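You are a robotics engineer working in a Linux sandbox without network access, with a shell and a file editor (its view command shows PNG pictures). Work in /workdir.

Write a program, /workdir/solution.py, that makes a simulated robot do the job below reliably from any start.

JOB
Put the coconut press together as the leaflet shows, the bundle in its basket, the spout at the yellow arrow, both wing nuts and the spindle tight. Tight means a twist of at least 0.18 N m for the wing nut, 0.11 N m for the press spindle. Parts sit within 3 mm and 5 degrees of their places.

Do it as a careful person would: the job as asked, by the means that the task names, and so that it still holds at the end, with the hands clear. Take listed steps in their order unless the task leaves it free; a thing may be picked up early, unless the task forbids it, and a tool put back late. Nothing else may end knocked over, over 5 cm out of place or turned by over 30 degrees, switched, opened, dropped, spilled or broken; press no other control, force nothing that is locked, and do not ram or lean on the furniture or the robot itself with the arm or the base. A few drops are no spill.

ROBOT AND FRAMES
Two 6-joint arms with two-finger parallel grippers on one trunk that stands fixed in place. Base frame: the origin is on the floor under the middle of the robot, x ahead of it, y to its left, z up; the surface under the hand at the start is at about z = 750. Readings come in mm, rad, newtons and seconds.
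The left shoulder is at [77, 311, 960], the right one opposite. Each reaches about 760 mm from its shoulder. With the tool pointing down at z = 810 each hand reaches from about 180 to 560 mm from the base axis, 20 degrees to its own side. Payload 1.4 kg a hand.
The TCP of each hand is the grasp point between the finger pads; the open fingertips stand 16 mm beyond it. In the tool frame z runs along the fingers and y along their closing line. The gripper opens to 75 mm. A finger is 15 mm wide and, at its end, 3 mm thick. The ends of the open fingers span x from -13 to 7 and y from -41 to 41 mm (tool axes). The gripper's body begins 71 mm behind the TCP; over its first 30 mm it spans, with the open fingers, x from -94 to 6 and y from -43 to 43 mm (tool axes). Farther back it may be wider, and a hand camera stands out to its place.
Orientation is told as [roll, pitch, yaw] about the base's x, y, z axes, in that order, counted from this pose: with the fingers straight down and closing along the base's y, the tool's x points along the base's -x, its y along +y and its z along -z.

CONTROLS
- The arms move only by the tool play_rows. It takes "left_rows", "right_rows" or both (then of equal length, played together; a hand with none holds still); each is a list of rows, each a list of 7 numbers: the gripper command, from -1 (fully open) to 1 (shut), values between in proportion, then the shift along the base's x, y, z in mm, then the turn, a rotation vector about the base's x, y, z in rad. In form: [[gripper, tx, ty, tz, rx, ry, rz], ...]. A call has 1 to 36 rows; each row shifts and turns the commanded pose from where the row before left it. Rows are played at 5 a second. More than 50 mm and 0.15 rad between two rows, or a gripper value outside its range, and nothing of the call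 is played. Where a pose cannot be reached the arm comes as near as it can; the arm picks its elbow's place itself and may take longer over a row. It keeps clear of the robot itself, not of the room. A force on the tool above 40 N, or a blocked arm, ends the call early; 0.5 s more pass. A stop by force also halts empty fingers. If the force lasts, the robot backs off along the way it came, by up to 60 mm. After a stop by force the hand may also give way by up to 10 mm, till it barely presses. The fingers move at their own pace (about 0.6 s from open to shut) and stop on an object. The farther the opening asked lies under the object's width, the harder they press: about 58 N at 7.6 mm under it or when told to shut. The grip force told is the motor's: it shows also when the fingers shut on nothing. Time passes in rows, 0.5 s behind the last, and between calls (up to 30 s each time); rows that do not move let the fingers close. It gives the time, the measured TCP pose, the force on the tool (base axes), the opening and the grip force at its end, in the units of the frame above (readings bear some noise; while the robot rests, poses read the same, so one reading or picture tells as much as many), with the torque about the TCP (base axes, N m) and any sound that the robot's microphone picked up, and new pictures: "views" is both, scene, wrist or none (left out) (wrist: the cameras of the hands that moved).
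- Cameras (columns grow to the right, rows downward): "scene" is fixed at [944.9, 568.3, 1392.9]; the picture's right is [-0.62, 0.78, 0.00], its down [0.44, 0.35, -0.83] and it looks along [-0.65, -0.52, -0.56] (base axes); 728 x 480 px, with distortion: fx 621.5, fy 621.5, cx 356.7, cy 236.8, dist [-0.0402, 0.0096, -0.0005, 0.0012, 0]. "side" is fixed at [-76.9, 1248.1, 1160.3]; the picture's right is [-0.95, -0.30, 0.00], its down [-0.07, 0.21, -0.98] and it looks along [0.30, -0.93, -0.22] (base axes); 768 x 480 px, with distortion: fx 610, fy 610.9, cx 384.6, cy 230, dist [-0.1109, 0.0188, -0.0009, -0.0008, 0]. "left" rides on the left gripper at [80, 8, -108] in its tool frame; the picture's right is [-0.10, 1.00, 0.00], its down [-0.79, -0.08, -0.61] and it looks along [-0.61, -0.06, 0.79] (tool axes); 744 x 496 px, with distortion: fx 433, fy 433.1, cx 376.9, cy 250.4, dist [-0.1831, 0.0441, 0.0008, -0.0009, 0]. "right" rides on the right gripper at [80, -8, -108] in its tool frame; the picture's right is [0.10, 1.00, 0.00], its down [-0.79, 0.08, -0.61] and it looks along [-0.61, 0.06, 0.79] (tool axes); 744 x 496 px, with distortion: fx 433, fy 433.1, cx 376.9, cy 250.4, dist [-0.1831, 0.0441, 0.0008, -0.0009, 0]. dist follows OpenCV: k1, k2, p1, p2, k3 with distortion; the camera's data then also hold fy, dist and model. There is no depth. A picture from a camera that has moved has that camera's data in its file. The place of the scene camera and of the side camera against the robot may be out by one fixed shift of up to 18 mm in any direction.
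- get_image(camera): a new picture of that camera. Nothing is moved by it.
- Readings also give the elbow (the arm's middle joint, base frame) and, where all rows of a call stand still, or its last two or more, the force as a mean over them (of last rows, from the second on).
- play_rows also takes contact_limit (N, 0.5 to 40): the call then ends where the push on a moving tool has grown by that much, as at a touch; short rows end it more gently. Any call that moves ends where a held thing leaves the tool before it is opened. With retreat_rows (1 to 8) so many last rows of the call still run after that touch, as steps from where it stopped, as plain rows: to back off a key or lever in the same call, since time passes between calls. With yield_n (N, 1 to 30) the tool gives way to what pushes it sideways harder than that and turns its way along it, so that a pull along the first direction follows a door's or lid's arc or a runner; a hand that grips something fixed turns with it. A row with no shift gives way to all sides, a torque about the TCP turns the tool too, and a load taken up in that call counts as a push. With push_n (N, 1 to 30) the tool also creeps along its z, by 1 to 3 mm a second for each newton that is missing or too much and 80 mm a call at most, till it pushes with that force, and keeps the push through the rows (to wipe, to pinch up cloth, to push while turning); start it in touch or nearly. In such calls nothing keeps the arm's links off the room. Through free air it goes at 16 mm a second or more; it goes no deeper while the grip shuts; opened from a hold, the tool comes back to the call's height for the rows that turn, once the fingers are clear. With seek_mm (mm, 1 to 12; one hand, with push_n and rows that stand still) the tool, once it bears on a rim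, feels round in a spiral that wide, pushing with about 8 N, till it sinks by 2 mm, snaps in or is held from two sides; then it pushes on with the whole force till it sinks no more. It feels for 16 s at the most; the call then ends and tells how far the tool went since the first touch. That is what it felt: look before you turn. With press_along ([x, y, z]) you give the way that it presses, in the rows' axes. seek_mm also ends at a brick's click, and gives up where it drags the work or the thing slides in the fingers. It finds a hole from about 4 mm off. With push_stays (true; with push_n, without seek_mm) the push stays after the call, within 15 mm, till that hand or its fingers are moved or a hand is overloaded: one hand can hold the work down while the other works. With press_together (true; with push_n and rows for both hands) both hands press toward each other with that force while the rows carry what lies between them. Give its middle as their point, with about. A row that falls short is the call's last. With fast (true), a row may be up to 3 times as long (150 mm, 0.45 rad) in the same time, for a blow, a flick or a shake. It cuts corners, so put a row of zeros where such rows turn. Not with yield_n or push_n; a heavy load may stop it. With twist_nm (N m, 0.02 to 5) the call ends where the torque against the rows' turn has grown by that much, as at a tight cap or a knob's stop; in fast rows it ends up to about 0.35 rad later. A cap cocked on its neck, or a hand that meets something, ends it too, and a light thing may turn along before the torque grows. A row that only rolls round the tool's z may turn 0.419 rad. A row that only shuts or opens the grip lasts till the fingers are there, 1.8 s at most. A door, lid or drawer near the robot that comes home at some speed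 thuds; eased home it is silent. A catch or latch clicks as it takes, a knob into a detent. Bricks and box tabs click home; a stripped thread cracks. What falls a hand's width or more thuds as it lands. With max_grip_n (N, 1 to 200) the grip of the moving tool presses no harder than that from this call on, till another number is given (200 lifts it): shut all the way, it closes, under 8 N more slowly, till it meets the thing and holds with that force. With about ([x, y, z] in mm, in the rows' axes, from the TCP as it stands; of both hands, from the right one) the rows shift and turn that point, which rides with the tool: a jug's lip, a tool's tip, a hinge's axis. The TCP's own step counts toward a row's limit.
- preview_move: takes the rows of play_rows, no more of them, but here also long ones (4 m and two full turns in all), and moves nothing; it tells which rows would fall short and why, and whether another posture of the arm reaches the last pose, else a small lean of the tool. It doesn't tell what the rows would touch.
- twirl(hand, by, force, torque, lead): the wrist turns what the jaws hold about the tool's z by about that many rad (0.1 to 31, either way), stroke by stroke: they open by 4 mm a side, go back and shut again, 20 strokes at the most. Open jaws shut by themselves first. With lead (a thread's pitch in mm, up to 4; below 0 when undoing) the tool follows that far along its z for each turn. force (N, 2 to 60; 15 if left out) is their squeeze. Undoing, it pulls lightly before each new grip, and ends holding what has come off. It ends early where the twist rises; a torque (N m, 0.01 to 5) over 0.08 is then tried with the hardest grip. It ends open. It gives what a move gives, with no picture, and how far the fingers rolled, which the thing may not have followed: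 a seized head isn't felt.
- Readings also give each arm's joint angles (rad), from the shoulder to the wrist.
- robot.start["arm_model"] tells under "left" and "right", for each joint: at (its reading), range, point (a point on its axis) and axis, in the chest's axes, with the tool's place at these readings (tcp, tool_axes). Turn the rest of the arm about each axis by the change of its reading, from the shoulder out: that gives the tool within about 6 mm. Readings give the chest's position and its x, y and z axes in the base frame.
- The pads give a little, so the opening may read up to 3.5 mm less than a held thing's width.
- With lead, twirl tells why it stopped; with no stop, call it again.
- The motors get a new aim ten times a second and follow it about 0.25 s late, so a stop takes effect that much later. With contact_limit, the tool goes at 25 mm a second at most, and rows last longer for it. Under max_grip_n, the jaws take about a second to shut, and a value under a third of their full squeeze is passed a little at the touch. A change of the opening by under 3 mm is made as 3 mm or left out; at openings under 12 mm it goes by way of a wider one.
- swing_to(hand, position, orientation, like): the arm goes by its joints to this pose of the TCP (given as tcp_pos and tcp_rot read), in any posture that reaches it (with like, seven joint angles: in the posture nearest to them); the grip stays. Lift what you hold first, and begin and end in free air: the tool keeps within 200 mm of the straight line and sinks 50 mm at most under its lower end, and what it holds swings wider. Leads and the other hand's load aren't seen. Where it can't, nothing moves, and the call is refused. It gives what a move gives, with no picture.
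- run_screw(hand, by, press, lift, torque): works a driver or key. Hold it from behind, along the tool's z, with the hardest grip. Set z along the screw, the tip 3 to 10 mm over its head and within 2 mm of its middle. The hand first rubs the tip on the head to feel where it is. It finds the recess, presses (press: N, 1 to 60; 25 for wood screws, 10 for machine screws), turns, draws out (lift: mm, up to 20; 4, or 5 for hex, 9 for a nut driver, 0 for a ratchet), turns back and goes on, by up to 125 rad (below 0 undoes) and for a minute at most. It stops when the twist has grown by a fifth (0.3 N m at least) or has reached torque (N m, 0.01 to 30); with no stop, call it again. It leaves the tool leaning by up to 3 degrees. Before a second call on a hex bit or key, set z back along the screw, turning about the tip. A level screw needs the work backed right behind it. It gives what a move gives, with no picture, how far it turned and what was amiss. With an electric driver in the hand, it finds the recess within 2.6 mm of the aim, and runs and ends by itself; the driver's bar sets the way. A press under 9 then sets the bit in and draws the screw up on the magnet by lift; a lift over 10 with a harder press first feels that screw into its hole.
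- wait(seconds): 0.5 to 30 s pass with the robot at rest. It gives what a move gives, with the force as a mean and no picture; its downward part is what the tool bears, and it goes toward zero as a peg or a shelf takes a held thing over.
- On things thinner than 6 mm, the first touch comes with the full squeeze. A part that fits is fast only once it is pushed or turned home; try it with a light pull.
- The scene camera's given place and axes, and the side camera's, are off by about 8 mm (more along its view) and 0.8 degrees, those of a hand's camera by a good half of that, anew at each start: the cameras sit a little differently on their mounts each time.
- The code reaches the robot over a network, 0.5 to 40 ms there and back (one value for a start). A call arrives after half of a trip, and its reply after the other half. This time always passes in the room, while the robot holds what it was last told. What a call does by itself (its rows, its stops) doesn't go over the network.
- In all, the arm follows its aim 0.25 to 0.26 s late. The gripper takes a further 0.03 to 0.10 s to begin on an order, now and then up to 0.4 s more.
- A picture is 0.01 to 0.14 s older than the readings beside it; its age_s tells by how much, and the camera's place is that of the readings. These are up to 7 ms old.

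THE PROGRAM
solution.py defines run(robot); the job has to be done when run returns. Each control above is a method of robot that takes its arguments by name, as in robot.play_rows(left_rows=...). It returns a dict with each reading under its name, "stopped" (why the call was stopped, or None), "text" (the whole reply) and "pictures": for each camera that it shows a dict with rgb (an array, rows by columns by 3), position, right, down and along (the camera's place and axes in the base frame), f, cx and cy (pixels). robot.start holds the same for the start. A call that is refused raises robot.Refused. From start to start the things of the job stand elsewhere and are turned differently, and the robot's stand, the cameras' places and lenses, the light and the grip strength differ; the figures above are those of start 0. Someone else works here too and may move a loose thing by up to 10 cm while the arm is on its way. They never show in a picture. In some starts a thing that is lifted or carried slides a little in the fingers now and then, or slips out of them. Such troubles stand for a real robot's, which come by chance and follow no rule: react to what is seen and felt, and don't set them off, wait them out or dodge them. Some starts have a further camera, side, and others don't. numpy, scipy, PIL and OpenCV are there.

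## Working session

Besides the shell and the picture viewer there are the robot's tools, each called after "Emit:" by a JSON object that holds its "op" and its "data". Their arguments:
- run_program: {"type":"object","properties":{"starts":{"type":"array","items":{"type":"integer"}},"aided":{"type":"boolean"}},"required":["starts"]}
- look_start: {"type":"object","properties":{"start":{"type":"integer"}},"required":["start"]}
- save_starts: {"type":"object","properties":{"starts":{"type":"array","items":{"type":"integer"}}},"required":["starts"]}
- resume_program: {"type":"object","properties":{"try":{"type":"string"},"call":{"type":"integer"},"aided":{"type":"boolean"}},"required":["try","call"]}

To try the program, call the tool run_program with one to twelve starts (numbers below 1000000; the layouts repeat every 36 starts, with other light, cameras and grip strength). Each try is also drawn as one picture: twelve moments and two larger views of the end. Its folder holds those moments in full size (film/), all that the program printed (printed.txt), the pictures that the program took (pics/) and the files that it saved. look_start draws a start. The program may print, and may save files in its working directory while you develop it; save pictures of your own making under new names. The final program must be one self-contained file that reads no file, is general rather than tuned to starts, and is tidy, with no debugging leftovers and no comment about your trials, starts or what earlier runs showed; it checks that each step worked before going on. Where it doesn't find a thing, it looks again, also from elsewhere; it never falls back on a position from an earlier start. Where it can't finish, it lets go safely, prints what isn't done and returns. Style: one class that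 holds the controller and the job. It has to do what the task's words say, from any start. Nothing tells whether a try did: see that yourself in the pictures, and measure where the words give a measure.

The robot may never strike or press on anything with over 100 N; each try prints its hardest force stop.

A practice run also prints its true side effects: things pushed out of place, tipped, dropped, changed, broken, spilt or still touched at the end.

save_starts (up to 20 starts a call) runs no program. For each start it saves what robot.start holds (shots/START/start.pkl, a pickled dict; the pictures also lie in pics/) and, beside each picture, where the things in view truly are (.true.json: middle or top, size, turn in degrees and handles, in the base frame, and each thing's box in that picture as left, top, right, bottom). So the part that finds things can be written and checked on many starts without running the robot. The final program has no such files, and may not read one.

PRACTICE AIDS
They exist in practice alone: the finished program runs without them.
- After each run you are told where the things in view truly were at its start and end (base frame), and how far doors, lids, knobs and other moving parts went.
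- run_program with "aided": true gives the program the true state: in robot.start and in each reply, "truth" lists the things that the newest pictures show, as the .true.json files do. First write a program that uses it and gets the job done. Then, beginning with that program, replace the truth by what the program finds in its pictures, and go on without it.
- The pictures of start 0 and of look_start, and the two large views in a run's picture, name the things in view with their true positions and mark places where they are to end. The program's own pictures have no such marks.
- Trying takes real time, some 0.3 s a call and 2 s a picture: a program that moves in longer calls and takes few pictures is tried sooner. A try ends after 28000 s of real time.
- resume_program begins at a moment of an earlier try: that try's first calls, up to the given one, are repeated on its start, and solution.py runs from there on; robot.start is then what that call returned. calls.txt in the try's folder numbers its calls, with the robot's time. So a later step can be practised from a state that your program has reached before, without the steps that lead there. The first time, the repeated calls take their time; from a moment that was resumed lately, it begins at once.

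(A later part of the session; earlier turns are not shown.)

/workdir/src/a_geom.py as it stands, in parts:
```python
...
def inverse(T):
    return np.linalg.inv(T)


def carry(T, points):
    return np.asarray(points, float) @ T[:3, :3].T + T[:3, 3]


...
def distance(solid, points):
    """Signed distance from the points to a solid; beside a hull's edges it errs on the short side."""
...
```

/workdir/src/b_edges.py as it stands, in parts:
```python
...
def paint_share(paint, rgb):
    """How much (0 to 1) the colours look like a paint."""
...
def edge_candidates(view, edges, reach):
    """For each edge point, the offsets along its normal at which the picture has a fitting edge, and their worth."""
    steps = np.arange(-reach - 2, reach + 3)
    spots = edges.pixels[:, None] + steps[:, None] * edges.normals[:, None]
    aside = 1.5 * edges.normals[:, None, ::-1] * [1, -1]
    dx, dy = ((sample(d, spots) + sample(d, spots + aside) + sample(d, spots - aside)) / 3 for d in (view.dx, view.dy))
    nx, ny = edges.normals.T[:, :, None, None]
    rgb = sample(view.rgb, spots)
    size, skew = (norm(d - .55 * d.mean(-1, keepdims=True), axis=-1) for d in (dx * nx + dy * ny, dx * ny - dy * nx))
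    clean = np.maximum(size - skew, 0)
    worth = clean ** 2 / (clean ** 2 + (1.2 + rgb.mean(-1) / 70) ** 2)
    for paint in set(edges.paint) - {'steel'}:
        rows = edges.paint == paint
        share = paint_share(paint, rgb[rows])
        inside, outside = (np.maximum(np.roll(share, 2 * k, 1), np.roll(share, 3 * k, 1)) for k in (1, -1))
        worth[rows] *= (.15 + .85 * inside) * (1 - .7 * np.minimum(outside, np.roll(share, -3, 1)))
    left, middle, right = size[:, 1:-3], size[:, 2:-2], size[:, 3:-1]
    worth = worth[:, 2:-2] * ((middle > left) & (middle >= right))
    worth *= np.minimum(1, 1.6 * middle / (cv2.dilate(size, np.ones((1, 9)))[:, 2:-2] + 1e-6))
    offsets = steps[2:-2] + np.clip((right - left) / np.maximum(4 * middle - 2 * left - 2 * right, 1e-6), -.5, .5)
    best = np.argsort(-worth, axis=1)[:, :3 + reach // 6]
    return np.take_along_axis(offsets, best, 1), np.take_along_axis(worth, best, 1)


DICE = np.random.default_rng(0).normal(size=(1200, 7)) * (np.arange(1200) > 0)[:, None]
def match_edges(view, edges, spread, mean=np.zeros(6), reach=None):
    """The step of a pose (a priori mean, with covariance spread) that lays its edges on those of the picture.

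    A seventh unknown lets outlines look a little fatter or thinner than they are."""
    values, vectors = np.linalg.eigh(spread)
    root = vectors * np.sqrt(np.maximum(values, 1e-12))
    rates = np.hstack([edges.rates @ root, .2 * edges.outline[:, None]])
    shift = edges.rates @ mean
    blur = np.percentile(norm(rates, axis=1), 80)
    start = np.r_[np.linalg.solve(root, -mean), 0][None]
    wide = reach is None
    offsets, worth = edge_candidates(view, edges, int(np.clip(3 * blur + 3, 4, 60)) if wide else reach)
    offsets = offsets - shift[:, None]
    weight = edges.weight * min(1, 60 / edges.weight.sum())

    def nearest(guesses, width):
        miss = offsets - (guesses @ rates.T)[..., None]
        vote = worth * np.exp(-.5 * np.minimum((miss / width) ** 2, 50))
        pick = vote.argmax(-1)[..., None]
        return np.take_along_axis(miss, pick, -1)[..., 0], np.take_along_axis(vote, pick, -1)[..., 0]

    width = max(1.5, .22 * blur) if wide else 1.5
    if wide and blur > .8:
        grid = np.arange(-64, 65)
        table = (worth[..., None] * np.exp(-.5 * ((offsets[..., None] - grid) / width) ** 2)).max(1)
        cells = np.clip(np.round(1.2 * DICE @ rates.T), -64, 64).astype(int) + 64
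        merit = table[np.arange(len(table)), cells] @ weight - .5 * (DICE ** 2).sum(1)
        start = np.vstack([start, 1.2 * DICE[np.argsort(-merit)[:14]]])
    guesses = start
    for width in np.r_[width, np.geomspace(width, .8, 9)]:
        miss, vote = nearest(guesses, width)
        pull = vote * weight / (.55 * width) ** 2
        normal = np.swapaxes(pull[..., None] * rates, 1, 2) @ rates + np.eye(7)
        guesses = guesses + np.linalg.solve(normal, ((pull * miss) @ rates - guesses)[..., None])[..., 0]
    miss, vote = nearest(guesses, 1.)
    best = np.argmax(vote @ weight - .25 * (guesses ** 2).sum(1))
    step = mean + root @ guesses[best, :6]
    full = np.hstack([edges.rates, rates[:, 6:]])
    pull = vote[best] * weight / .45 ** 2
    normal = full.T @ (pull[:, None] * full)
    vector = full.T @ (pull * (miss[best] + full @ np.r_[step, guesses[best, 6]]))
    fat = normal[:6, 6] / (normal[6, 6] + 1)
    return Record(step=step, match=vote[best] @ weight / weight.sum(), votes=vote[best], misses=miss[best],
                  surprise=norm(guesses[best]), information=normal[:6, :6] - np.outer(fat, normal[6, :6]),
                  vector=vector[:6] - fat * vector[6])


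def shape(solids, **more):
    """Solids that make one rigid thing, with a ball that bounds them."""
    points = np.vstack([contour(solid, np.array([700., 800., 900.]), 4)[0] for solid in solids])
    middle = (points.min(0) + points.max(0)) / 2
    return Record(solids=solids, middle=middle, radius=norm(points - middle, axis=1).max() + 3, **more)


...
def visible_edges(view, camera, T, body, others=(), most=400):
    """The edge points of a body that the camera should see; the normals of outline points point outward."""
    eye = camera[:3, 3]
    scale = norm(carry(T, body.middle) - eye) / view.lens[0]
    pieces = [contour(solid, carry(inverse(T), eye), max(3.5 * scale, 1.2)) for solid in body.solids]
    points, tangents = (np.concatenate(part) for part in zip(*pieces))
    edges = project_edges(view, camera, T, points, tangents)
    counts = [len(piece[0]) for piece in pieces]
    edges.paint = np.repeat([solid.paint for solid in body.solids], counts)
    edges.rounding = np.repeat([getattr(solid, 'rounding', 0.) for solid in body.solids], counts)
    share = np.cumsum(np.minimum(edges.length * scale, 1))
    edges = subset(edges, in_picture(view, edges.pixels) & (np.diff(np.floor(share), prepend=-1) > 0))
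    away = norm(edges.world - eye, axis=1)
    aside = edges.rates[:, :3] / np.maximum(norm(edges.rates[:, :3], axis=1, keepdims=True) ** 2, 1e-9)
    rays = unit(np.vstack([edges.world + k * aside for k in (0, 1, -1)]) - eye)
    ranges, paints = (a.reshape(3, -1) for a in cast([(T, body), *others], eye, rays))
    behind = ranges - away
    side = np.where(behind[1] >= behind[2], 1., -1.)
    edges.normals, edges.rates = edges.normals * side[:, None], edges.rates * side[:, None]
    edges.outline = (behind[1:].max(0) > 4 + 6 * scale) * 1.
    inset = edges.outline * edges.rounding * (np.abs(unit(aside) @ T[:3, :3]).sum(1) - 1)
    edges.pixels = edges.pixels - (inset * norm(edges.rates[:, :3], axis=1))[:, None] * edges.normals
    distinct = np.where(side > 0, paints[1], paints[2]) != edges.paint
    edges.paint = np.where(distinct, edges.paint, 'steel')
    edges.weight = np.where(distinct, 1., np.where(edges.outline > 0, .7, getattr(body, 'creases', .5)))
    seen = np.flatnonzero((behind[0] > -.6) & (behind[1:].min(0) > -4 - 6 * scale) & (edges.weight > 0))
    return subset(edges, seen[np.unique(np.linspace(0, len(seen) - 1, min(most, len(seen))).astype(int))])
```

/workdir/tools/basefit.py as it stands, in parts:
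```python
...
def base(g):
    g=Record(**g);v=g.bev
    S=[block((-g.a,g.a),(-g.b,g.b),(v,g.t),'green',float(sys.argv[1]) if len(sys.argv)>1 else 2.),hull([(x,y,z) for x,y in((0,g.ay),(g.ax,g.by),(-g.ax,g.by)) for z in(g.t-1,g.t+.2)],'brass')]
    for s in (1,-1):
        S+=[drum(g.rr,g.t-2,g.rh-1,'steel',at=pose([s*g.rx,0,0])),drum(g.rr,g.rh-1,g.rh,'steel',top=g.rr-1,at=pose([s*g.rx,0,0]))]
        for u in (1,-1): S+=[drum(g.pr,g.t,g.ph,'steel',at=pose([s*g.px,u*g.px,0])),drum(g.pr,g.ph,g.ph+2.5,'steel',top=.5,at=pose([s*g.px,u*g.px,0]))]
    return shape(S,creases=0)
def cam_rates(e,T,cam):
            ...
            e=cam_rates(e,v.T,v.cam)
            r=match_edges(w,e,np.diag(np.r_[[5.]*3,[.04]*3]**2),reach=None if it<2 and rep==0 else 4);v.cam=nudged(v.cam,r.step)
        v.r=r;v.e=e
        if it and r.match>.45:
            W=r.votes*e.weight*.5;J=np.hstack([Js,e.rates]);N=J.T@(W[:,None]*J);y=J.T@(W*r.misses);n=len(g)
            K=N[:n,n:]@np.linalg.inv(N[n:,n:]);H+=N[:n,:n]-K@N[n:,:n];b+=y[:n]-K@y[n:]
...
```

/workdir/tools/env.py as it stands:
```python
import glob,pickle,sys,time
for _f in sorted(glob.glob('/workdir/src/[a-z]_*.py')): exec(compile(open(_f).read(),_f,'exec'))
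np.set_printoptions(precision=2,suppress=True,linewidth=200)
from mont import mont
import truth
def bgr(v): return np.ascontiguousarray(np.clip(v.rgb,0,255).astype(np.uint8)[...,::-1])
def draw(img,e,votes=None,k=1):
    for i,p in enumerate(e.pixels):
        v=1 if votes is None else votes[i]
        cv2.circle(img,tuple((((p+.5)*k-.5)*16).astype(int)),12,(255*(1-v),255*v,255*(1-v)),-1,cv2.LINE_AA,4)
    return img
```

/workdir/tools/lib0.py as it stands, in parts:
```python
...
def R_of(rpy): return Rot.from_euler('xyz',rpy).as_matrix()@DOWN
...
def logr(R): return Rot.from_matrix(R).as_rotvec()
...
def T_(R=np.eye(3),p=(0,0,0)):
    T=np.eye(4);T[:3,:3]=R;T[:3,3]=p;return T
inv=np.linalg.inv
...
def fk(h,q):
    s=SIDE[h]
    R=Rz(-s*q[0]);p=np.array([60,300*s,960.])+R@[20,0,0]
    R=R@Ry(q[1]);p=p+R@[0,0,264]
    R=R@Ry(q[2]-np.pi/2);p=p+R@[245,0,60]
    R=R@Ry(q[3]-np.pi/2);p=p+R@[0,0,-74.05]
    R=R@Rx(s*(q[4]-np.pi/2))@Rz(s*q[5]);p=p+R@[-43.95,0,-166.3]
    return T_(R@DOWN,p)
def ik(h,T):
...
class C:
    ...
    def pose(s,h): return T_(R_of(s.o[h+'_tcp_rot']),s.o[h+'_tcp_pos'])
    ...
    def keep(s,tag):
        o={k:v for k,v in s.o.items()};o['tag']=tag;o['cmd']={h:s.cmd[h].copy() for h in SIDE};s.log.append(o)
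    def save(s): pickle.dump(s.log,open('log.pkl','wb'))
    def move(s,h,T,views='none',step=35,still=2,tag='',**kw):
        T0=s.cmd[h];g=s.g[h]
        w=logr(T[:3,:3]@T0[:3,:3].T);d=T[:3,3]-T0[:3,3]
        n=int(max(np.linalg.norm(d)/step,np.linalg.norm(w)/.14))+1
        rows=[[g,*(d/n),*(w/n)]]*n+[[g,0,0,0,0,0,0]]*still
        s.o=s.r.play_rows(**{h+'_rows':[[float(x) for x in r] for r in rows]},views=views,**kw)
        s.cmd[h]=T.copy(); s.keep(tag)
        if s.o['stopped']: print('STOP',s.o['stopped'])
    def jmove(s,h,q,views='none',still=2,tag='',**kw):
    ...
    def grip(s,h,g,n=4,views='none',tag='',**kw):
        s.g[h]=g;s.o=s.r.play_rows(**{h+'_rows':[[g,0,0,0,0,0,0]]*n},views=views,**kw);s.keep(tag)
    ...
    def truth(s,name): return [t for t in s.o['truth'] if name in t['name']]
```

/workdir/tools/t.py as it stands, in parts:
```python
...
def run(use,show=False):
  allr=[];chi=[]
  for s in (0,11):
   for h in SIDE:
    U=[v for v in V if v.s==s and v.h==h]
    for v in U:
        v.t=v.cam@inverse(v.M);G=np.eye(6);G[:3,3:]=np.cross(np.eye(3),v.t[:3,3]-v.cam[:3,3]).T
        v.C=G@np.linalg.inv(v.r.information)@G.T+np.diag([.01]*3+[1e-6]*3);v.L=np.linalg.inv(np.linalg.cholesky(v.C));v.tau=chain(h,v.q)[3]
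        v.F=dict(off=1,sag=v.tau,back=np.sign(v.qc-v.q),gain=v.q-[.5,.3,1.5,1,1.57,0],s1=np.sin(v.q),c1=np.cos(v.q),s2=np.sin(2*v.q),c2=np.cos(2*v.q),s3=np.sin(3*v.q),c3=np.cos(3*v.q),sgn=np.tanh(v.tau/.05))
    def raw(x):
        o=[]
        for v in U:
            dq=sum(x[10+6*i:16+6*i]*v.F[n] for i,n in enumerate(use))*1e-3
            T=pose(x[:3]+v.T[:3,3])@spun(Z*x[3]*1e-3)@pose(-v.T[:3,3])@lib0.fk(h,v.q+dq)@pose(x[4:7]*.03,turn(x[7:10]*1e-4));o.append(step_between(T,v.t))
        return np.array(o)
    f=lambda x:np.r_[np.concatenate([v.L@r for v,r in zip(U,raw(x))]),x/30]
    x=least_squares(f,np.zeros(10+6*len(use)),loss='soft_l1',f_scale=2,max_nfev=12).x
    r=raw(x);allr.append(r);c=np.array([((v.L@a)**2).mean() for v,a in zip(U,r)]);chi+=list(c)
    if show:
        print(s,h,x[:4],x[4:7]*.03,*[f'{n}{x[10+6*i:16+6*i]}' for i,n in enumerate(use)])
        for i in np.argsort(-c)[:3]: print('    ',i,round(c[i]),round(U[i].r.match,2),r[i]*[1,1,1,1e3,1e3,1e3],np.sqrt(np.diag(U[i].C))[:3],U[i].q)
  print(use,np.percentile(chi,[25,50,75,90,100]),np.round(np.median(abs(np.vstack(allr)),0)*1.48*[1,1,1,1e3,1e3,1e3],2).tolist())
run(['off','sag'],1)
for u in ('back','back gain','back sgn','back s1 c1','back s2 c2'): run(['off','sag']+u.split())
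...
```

View /workdir/tmp/a.png

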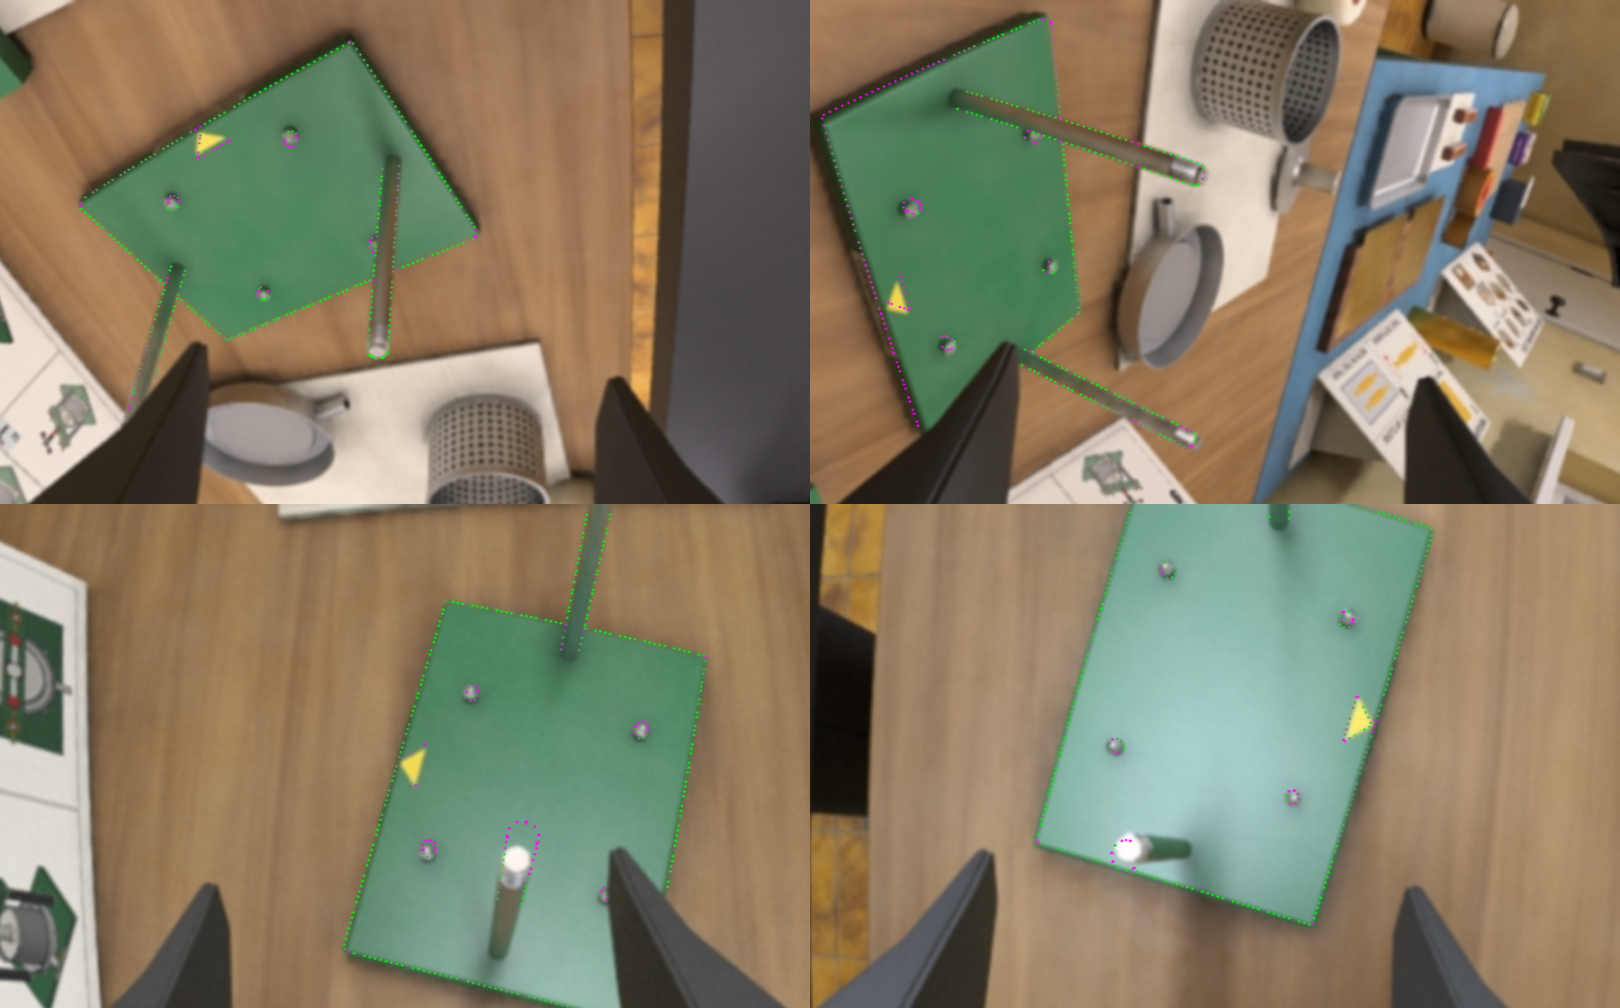

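```bash
cd /workdir; python3 - <<'E'
f='src/b_edges.py';s=open(f).read()
a=s.index("    for paint in set(edges.paint)");b=s.index("    left, middle, right")
s=s[:a]+"""    for paint in set(edges.paint) - {'steel'}:
        rows = edges.paint == paint
        if paint in ('shade', 'black'):
            worth[rows] *= np.where(rise[rows].sum(-1) > 0, 1, .1)
        if paint != 'shade':
            share = paint_share(paint, rgb[rows])
            inside = np.maximum(np.roll(share, 2, 1), np.roll(share, 3, 1))
            outside = np.minimum(np.roll(share, -2, 1), np.roll(share, -3, 1))
            worth[rows] *= (.15 + .85 * inside) * (1 - (.3 if paint == 'black' else .7) * outside)
"""+s[b:]
s=s.replace("""    size, skew = (norm(d - .55 * d.mean(-1, keepdims=True), axis=-1) for d in (dx * nx + dy * ny, dx * ny - dy * nx))
""","""    rise = dx * nx + dy * ny
    size, skew = (norm(d - .55 * d.mean(-1, keepdims=True), axis=-1) for d in (rise, dx * ny - dy * nx))
""")
a=s.index("    width = max(1.5, .22");b=s.index("    step = mean + root")
s=s[:a]+"""    def refine(guesses, first_width):
        for width in np.r_[first_width, np.geomspace(first_width, .8, 8)]:
            miss, vote = nearest(guesses, width)
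            pull = vote * weight * edges.trust / (.55 * width) ** 2
            normal = np.swapaxes(pull[..., None] * rates, 1, 2) @ rates + np.eye(7)
            guesses = guesses + np.linalg.solve(normal, ((pull * miss) @ rates - guesses)[..., None])[..., 0]
        best = np.argmax(nearest(guesses, 1.2)[1] @ weight - .12 * (guesses ** 2).sum(1))
        return guesses[best], normal[best]

    guess, scatter = start, 1.2 * np.eye(7)
    for _ in range(2 if wide and blur > .8 else 0):
        width = max(1.5, .2 * np.percentile(norm(rates @ scatter, axis=1), 80))
        throws = guess + DICE @ scatter.T
        grid = np.arange(-64, 65)
        table = (worth[..., None] * np.exp(-.5 * np.minimum(((offsets[..., None] - grid) / width) ** 2, 50))).max(1)
        cells = np.clip(np.round(throws @ rates.T), -64, 64).astype(int) + 64
        merit = table[np.arange(len(table)), cells] @ weight - .12 * (throws ** 2).sum(1)
        guess, normal = refine(np.vstack([guess, throws[np.argsort(-merit)[:14]]]), width)
        scatter = np.linalg.cholesky(np.linalg.inv(.5 * np.eye(7) + normal / 200))
    guess = refine(guess[None], 1.5)[0]
    miss, vote = (a[0] for a in nearest(guess[None], 1.))
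"""+s[b:]
s=s.replace("np.r_[np.linalg.solve(root, -mean), 0][None]","np.r_[np.linalg.solve(root, -mean), 0]")
a=s.index("    step = mean + root");b=s.index("def shape(")
s=s[:a]+s[a:b].replace("guesses[best, :6]","guess[:6]").replace("guesses[best, 6]","guess[6]").replace("guesses[best]","guess").replace("vote[best]","vote").replace("miss[best]","miss").replace("vote * weight / .45","vote * weight * edges.trust / .45")+s[b:]
s=s.replace("""    side = np.where(behind[1] >= behind[2], 1., -1.)
    edges.normals, edges.rates = edges.normals * side[:, None], edges.rates * side[:, None]
    edges.outline = (behind[1:].max(0) > 4 + 6 * scale) * 1.
""","""    edges.outline = (behind[1:].max(0) > 4 + 6 * scale) * 1.
    side = np.where(behind[1] >= behind[2], 1., -1.)
    shaded = np.zeros(paints.shape, bool)
    if 'green' in edges.paint:
        above = carry(inverse(T), eye + np.minimum(ranges, 1e4).reshape(-1, 1) * rays + .1 * Z)
        clear = np.min([distance(solid, above) for solid in body.solids if solid.paint == 'green'], 0)
        shaded = (paints == 'green') & (clear.reshape(3, -1) < .05)
        side = np.where((edges.outline == 0) & (shaded[1] != shaded[2]), np.where(shaded[2], 1., -1.), side)
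    edges.normals, edges.rates = edges.normals * side[:, None], edges.rates * side[:, None]
""")
s=s.replace("""    edges.paint = np.where(distinct, edges.paint, 'steel')
""","""    wall = np.where(side > 0, shaded[2], shaded[1]) & (edges.paint == 'green')
    edges.paint = np.where(wall, 'shade', np.where(distinct, edges.paint, 'steel'))
    edges.trust = np.where(wall, .15, np.where(edges.outline > 0, 1., .4))
""")
open(f,'w').write(s)
f='tools/basefit.py';s=open(f).read()
s=s.replace("creases=0","creases=.5").replace("W=r.votes*e.weight*.5","W=r.votes*e.weight*.5*e.trust").replace("[5.]*3,[.04]*3","[7.]*3,[.04]*3")
open(f,'w').write(s)
E
cd tools; python3 basefit.py 1.5 | tail -1; sed -i '$d' t.py; sed -i "s/^run(\['off','sag'\],1)/run(['off','sag','back'],1)/; s/for u in (.*):/for u in ('','back gain','back sgn'):/; s/\[:3\]: print/[:2]: print/" t.py; python3 t.py
```

```text
3 22.00100016593933 [0.64  0.656 0.665 0.675 0.683 0.691 0.695 0.701 0.709 0.716 0.723 0.729 0.736 0.74  0.75  0.755 0.76  0.766 0.773 0.782 0.792 0.799 0.807 0.817 0.84 ] {'a': 105.0, 'b': 74.94, 't': 14.0, 'rx': 85.38, 'rr': 4.84, 'rh': 160.79, 'px': 46.06, 'pr': 3.39, 'ph': 20.18, 'ay': -73.43, 'by': -62.1, 'ax': 12.28, 'bev': 3.04}
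0 left [ 4.3  3.4  0.1 -2.3] [ 0.1 -0.3 -0.7] off[ -0.1   3.4 -26.6  21.9  -2.1  39.2] sag[-0.   0.7  4.7  2.4 -4.8 -0.1] back[-0.7 -0.6  0.4 -0.   1.4 -0.1]
     16 16 0.83 [-1.1 -0.1 -1.4  9.8 -6.7  1.2] [0.6 0.9 0.7] [ 0.8 -0.2  1.7  1.4  1.5 -0.6]
     18 13 0.82 [-1.  -0.3 -1.5  8.6 -4.5  1.4] [0.5 0.9 0.8] [ 0.5 -0.3  2.1  1.1  1.2 -0.3]
0 right [ 1.5  1.1 -1.8 -1.3] [ 0.4  0.2 -1.8] off[ -1.5  -5.4 -20.   12.6  23.6  30.5] sag[-0.   0.8  4.   3.  -0.1 51.9] back[-1.2 -0.6  0.4  0.6  0.3 -0.7]
     52 19 0.76 [ -0.   -1.   -1.5  -3.7 -10.6  -1.9] [0.2 0.3 0.4] [0.9 0.4 1.4 1.3 1.6 2. ]
     49 16 0.75 [ 1.1 -1.8  0.7 -1.5 -1.1  6. ] [0.6 0.6 0.4] [0.4 0.5 1.2 1.2 1.  0.9]
11 left [-20.2   5.3  -0.2   6.4] [ 0.1 -0.3  1.3] off[ -2.1   0.1 -47.  -60.8 -23.4  15.9] sag[ 0.   1.   5.1  6.1 15.  26.8] back[-0.8 -0.2 -0.7 -0.5  0.9 -0.2]
     16 22 0.76 [ -0.3  -1.7   7.8  13.4 -11.2  -0.7] [0.4 0.4 0.8] [0.3 0.5 1.3 1.3 1.  1.7]
     35 21 0.65 [ -0.6   0.3   1.5   0.4 -12.3   4.5] [1.1 1.  1.2] [-0.2 -0.8  2.4  0.8  0.9 -1.4]
11 right [ 5.5  2.7 -2.3  4.3] [ 0.3  0.1 -1.1] off[ 3.5 -4.6 -6.2 30.1 32.6 -5.7] sag[0.  0.8 0.7 7.1 2.4 2.7] back[-2.2 -0.6 -0.2  0.3 -0.  -0.9]
     19 57 0.74 [  0.7   8.8   1.5 -20.9  -0.   -1.3] [0.2 0.6 0.5] [ 0.6 -0.4  2.3  0.5  1.5 -1.3]
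     52 28 0.67 [  3.3   5.6   8.1 -27.4   9.4   4.3] [0.7 0.5 0.9] [0.2 0.2 1.6 1.3 1.  1.8]
['off', 'sag', 'back'] [ 1.8  3.5  7.6 11.8 57. ] [0.76, 0.65, 0.93, 3.94, 3.42, 2.71]
['off', 'sag'] [ 2.8  5.1  9.  13.6 51.4] [0.78, 0.98, 1.08, 4.23, 3.51, 3.49]
['off', 'sag', 'back', 'gain'] [ 1.9  3.7  6.8 10.3 60.2] [0.7, 0.73, 0.96, 3.29, 3.38, 2.72]
['off', 'sag', 'back', 'sgn'] [ 1.7  3.2  5.6 10.  53.5] [0.74, 0.67, 0.9, 3.34, 2.98, 2.78]
```

```bash
cd /workdir; cat > tools/e5.py <<'E'
def play(c,h,qs,tag='',**kw):
    Ts=[c.cmd[h]]+[fk(h,q) for q in qs]
    rows=[[float(x) for x in (c.g[h],*(b[:3,3]-a[:3,3]),*logr(b[:3,:3]@a[:3,:3].T))] for a,b in zip(Ts,Ts[1:])]
    c.o=c.r.play_rows(**{h+'_rows':rows},**kw);c.cmd[h]=Ts[-1];c.keep(tag)
def run(robot):
    c=C(robot);h='right';rng=np.random.default_rng(0)
    np.set_printoptions(precision=2)
    c.jmove('left',ik('left',T_(R_of([0,-.2,0]),[300,450,1020])))
    q0=ik(h,T_(R_of([0,-.3,.5]),[380,-150,980]));c.jmove(h,q0)
    sg=np.array([1,1,1,-1,1,1])
    V={'direct':[0,0],'hop1':[-25,-25,0,0],'hop2':[-40,-40,-20,0,0],'hop3':[-40,-40,-30,-20,-10,0,0],'dither':[20*(1-i/14)*(-1)**i for i in range(15)],'dither2':[14*(1-i/20)*(-1)**(i//2) for i in range(21)]}
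    for name,prof in V.items():
        E=[];Q=[]
        for i in range(8):
            q=q0+rng.normal(0,.005,6);play(c,h,[q+sg*a*1e-3 for a in prof],name)
            E.append(c.pose(h)[:3,3]-c.cmd[h][:3,3]);Q.append((c.q(h)-q)*1e3)
        print(name,np.mean(E,0),np.std(E,0),np.mean(Q,0),np.std(Q,0))
    t=c.log[0]['truth'][0];a=np.radians(t['yaw']);b=np.array(t['centre'])
    rod=min([b+s*85.3*np.array([np.cos(a),np.sin(a),0]) for s in (1,-1)],key=lambda p:np.hypot(p[0]-60,p[1]+300))
    az=np.arctan2(rod[1]+300,rod[0]-60);R=R_of([0,-.5,az])
    def rep(tag):
        t=c.truth('base');print(tag,c.o['stopped'],c.pose(h)[:3,3]-c.cmd[h][:3,3],c.o[h+'_ft_force'],c.o[h+'_wrist_torque'],c.o[h+'_grip_width'],c.o[h+'_grip_force'],[(x['centre'],x['yaw'],x['tilt']) for x in t])
    c.move(h,T_(R,[rod[0],rod[1],950]));c.move(h,T_(R,[rod[0],rod[1],865]));c.grip(h,1,views='both');rep('grip')
    for d in ([-15,0,0],[-15,0,0],[-15,0,0],[0,0,10],[0,0,10],[0,0,10],[-15,-15,0],[-15,-15,0],[-15,-15,0],[0,0,-30]):
        c.move(h,T_(p=d)@c.cmd[h],step=5,views='scene');rep(d)
    c.grip(h,-1);rep('open');c.move(h,T_(p=[0,0,100])@c.cmd[h]);rep('up')
    c.grip(h,1);c.move(h,T_(R_of([0,0,0]),[340,-300,960]));c.move(h,T_(R_of([0,0,0]),[330,-310,840]));c.move(h,T_(R_of([0,0,0]),[330,-310,790]));rep('above')
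    c.move(h,T_(R_of([0,0,0]),[330,-310,730]),step=4,contact_limit=6);rep('touch');print(c.o['text'][:900]);c.cmd[h]=c.pose(h)
    c.grip(h,1);rep('still');c.move(h,T_(p=[0,0,50])@c.cmd[h]);rep('up');c.move(h,T_(p=[0,0,-30])@c.cmd[h]);rep('down')
    c.save()
E
cat tools/lib0.py tools/e5.py > solution.py
```

```text
(no output)
```

Emit:
{"op": "run_program", "data": {"starts": [0], "aided": true}}

```text
start 0: the program ran to its end; ended at 155 s after 73 calls; force stops 0; side effects: none; picture: runs/008_start0/film.png
truly, at the start (base frame, mm): press base middle [390.0, 26.0, 830.0], turned 18.0 degrees; spouted drip pan middle [469.0, 241.0, 770.0], turned -70.0 degrees; punched press basket middle [294.0, 282.0, 795.0], turned 101.0 degrees; grated coconut bundle middle [225.0, 395.0, 784.0], turned -132.0 degrees; pressing plate middle [405.0, 471.0, 783.0], turned 98.0 degrees; spacer tube middle [461.0, -179.0, 815.0], turned -83.0 degrees; spacer tube middle [469.0, -239.0, 815.0], turned -83.0 degrees; cross beam middle [527.0, -202.0, 770.0], turned -79.0 degrees; wing nut middle [269.0, -248.0, 770.0], turned -149.0 degrees; wing nut middle [280.0, -373.0, 770.0], turned 165.0 degrees; press spindle middle [454.0, -357.0, 769.0], turned 51.0 degrees; coconut press parts board middle [384.0, 326.0, 754.0], turned -86.0 degrees; coconut press parts board middle [383.0, -275.0, 769.0], turned -83.0 degrees
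truly, at the end (base frame, mm): press base middle [311.0, -20.0, 830.0], turned 17.0 degrees; spouted drip pan middle [469.0, 241.0, 770.0], turned -70.0 degrees; punched press basket middle [294.0, 282.0, 795.0], turned 101.0 degrees; grated coconut bundle middle [225.0, 395.0, 784.0], turned -132.0 degrees; pressing plate middle [405.0, 471.0, 783.0], turned 98.0 degrees; spacer tube middle [461.0, -179.0, 815.0], turned -83.0 degrees; spacer tube middle [469.0, -239.0, 815.0], turned -83.0 degrees; cross beam middle [527.0, -202.0, 770.0], turned -79.0 degrees; wing nut middle [269.0, -248.0, 770.0], turned -149.0 degrees; wing nut middle [280.0, -373.0, 770.0], turned 165.0 degrees; press spindle middle [454.0, -357.0, 769.0], turned 51.0 degrees; coconut press parts board middle [383.0, -275.0, 769.0], turned -83.0 degrees; coconut press parts board middle [384.0, 326.0, 754.0], turned -86.0 degrees
[365.0, 15.0, 830.0], 15.0, 0)]
[-15, -15, 0] None [ 14.33   6.16 -22.1 ] [10.4, 6.5, -11.8] [0.51, 0.29, -0.02] 9.9 58.0 [([349.0, 6.0, 830.0], 15.0, 0)]
[-15, -15, 0] None [ 10.53   6.96 -21.1 ] [11.0, 6.6, -16.0] [0.45, 0.36, 0.01] 9.9 57.6 [([330.0, -6.0, 830.0], 16.0, 0)]
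[-15, -15, 0] None [  6.33   4.96 -19.6 ] [7.8, 5.0, -16.8] [0.49, 0.23, -0.01] 9.9 58.0 [([311.0, -20.0, 830.0], 17.0, 0)]
[0, 0, -30] None [6.13 5.06 9.3 ] [3.1, -0.9, 6.8] [0.21, 0.41, -0.01] 9.9 58.2 [([311.0, -20.0, 830.0], 17.0, 0)]
open None [1.43 2.86 2.9 ] [1.0, -0.3, 0.8] [-0.01, 0.02, -0.04] 74.9 0.0 [([311.0, -20.0, 830.0], 17.0, 0)]
up None [-0.87 -0.14 -6.5 ] [-0.2, -0.1, -0.8] [0.03, 0.0, 0.0] 74.9 0.1 [([311.0, -20.0, 830.0], 17.0, 0)]
above None [1.9 3.7 2.2] [-0.1, 0.7, 1.7] [-0.01, 0.04, -0.02] 0.0 38.7 [([311.0, -20.0, 830.0], 17.0, 0)]
STOP stopped in row 7 (right hand): the force on the tool changed by as much as was asked; the commanded pose now lies on the row's line, as far along as the tool got
touch stopped in row 7 (right hand): the force on the tool changed by as much as was asked; the commanded pose now lies on the row's line, as far along as the tool got [ 1.8  3.8 43.5] [-1.1, -0.1, -0.2] [-0.01, 0.0, -0.02] 0.0 39.5 [([311.0, -20.0, 830.0], 17.0, 0)]
t: 151.0
left_tcp_pos: [299.7, 450.0, 1019.2]
left_tcp_rot: [0.0, -0.196, -0.003]
left_ft_force: [-0.4, 1.3, 0.2]
left_wrist_torque: [0.02, -0.03, 0.03]
left_grip_width: 74.9
left_grip_force: 0.1
left_joint angles: [-0.539, 0.04, 0.0, 1.611, 1.323, 1.471, -0.534]
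left_elbow: [85.8, 315.8, 1224.0]
right_tcp_pos: [331.8, -306.2, 773.5]
right_tcp_rot: [0.003, -0.007, 0.0]
right_ft_force: [-1.1, -0.1, -0.2]
right_wrist_torque: [-0.01, 0.0, -0.02]
right_grip_width: 0.0
right_grip_force: 39.5
right_joint angles: [-0.021, 0.468, 0.0, 2.147, 0.52, 1.567, -0.021]
right_elbow: [198.9, -303.1, 1196.2]
right joints allow a turn about the tool's z of: [2.094, -2.094]
chest position: [-0.0, 0.0, 960.1]
chest axes: [[1.0, 0.0, 0.0], [0.0, 1.0, 0.0], [0.0, 0.0, 1.0]]
stopped in row 7 (right hand): the force on the tool changed by as much as was asked; the commanded pose now lies on the row's line, as fa
still None [ 0.1 -0.1  0. ] [0.8, -0.5, 0.4] [0.03, -0.01, -0.02] 0.0 39.1 [([311.0, -20.0, 830.0], 17.0, 0)]
up None [-5.5  0.  -4.2] [0.4, 0.5, -0.9] [0.03, -0.02, 0.01] 0.0 39.1 [([311.0, -20.0, 830.0], 17.0, 0)]
down None [ 0.9 -0.2  3.3] [0.2, 0.2, 1.0] [0.02, 0.02, -0.01] 0.0 38.7 [([311.0, -20.0, 830.0], 17.0, 0)]
```

```bash
cd /workdir; cat runs/008_start0/printed.txt | grep -v "^left\|^chest"
```

```text
direct [-0.13 -0.52  1.67] [1.37 1.01 1.24] [-1.13 -4.32 -1.38  1.71 -0.83 -2.3 ] [2.61 2.95 3.01 3.76 1.86 2.52]
hop1 [ 0.5  -0.76  4.32] [0.65 0.37 0.91] [-3.53 -9.12 -5.14  3.38 -3.61 -3.73] [2.2  2.11 3.32 2.46 2.37 1.84]
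hop2 [0.18 0.01 3.89] [0.43 0.29 0.99] [-2.19 -8.98 -3.82  1.9  -5.18 -2.75] [1.28 2.29 4.36 3.37 3.29 2.01]
hop3 [-0.16 -0.25  3.98] [0.39 0.21 0.81] [-2.8  -9.52 -2.71  3.05 -6.45 -5.21] [1.47 1.72 3.61 2.56 2.86 1.81]
dither [-0.91  0.28 -1.74] [0.64 0.22 0.52] [ 2.58 -0.4   6.69 -3.94  2.    1.15] [1.   1.67 1.8  1.24 0.95 1.36]
dither2 [-1.05  1.06 -1.46] [0.51 0.6  0.6 ] [ 4.49  1.68  3.17 -1.69  1.28  3.91] [1.93 2.43 2.46 1.58 2.27 3.22]
grip None [-0.77  4.56  4.2 ] [-0.1, -1.1, 1.8] [0.06, 0.05, 0.04] 9.9 57.9 [([390.0, 26.0, 830.0], 18.0, 0)]
[-15, 0, 0] None [12.43  5.66  4.6 ] [5.8, 0.8, 1.2] [0.26, 0.48, 0.16] 9.9 58.1 [([390.0, 26.0, 830.0], 18.0, 0)]
[-15, 0, 0] None [25.83  6.56  4.9 ] [8.6, 0.5, 0.1] [0.47, 0.58, 0.06] 9.9 57.7 [([390.0, 26.0, 830.0], 18.0, 0)]
[-15, 0, 0] None [39.03  7.06  4.9 ] [14.4, 0.2, 0.0] [0.76, 0.59, 0.04] 10.3 58.3 [([389.0, 25.0, 831.0], 18.0, 0)]
[0, 0, 10] None [33.53  5.76 -5.  ] [11.9, 0.8, -6.3] [0.76, 0.3, -0.15] 10.3 57.8 [([384.0, 23.0, 830.0], 16.0, 0)]
[0, 0, 10] None [ 25.33   3.86 -14.  ] [10.2, 1.9, -10.5] [0.71, 0.25, -0.16] 9.9 58.8 [([376.0, 19.0, 831.0], 15.0, 0)]
[0, 0, 10] None [ 16.03   0.46 -23.2 ] [8.1, 3.9, -12.0] [0.59, 0.19, -0.12] 9.9 58.0 [([365.0, 15.0, 830.0], 15.0, 0)]
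[-15, -15, 0] None [ 14.33   6.16 -22.1 ] [10.4, 6.5, -11.8] [0.51, 0.29, -0.02] 9.9 58.0 [([349.0, 6.0, 830.0], 15.0, 0)]
[-15, -15, 0] None [ 10.53   6.96 -21.1 ] [11.0, 6.6, -16.0] [0.45, 0.36, 0.01] 9.9 57.6 [([330.0, -6.0, 830.0], 16.0, 0)]
[-15, -15, 0] None [  6.33   4.96 -19.6 ] [7.8, 5.0, -16.8] [0.49, 0.23, -0.01] 9.9 58.0 [([311.0, -20.0, 830.0], 17.0, 0)]
[0, 0, -30] None [6.13 5.06 9.3 ] [3.1, -0.9, 6.8] [0.21, 0.41, -0.01] 9.9 58.2 [([311.0, -20.0, 830.0], 17.0, 0)]
open None [1.43 2.86 2.9 ] [1.0, -0.3, 0.8] [-0.01, 0.02, -0.04] 74.9 0.0 [([311.0, -20.0, 830.0], 17.0, 0)]
up None [-0.87 -0.14 -6.5 ] [-0.2, -0.1, -0.8] [0.03, 0.0, 0.0] 74.9 0.1 [([311.0, -20.0, 830.0], 17.0, 0)]
above None [1.9 3.7 2.2] [-0.1, 0.7, 1.7] [-0.01, 0.04, -0.02] 0.0 38.7 [([311.0, -20.0, 830.0], 17.0, 0)]
STOP stopped in row 7 (right hand): the force on the tool changed by as much as was asked; the commanded pose now lies on the row's line, as far along as the tool got
touch stopped in row 7 (right hand): the force on the tool changed by as much as was asked; the commanded pose now lies on the row's line, as far along as the tool got [ 1.8  3.8 43.5] [-1.1, -0.1, -0.2] [-0.01, 0.0, -0.02] 0.0 39.5 [([311.0, -20.0, 830.0], 17.0, 0)]
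t: 151.0
right_tcp_pos: [331.8, -306.2, 773.5]
right_tcp_rot: [0.003, -0.007, 0.0]
right_ft_force: [-1.1, -0.1, -0.2]
right_wrist_torque: [-0.01, 0.0, -0.02]
right_grip_width: 0.0
right_grip_force: 39.5
right_joint angles: [-0.021, 0.468, 0.0, 2.147, 0.52, 1.567, -0.021]
right_elbow: [198.9, -303.1, 1196.2]
right joints allow a turn about the tool's z of: [2.094, -2.094]
stopped in row 7 (right hand): the force on the tool changed by as much as was asked; the commanded pose now lies on the row's line, as fa
still None [ 0.1 -0.1  0. ] [0.8, -0.5, 0.4] [0.03, -0.01, -0.02] 0.0 39.1 [([311.0, -20.0, 830.0], 17.0, 0)]
up None [-5.5  0.  -4.2] [0.4, 0.5, -0.9] [0.03, -0.02, 0.01] 0.0 39.1 [([311.0, -20.0, 830.0], 17.0, 0)]
down None [ 0.9 -0.2  3.3] [0.2, 0.2, 1.0] [0.02, 0.02, -0.01] 0.0 38.7 [([311.0, -20.0, 830.0], 17.0, 0)]
```

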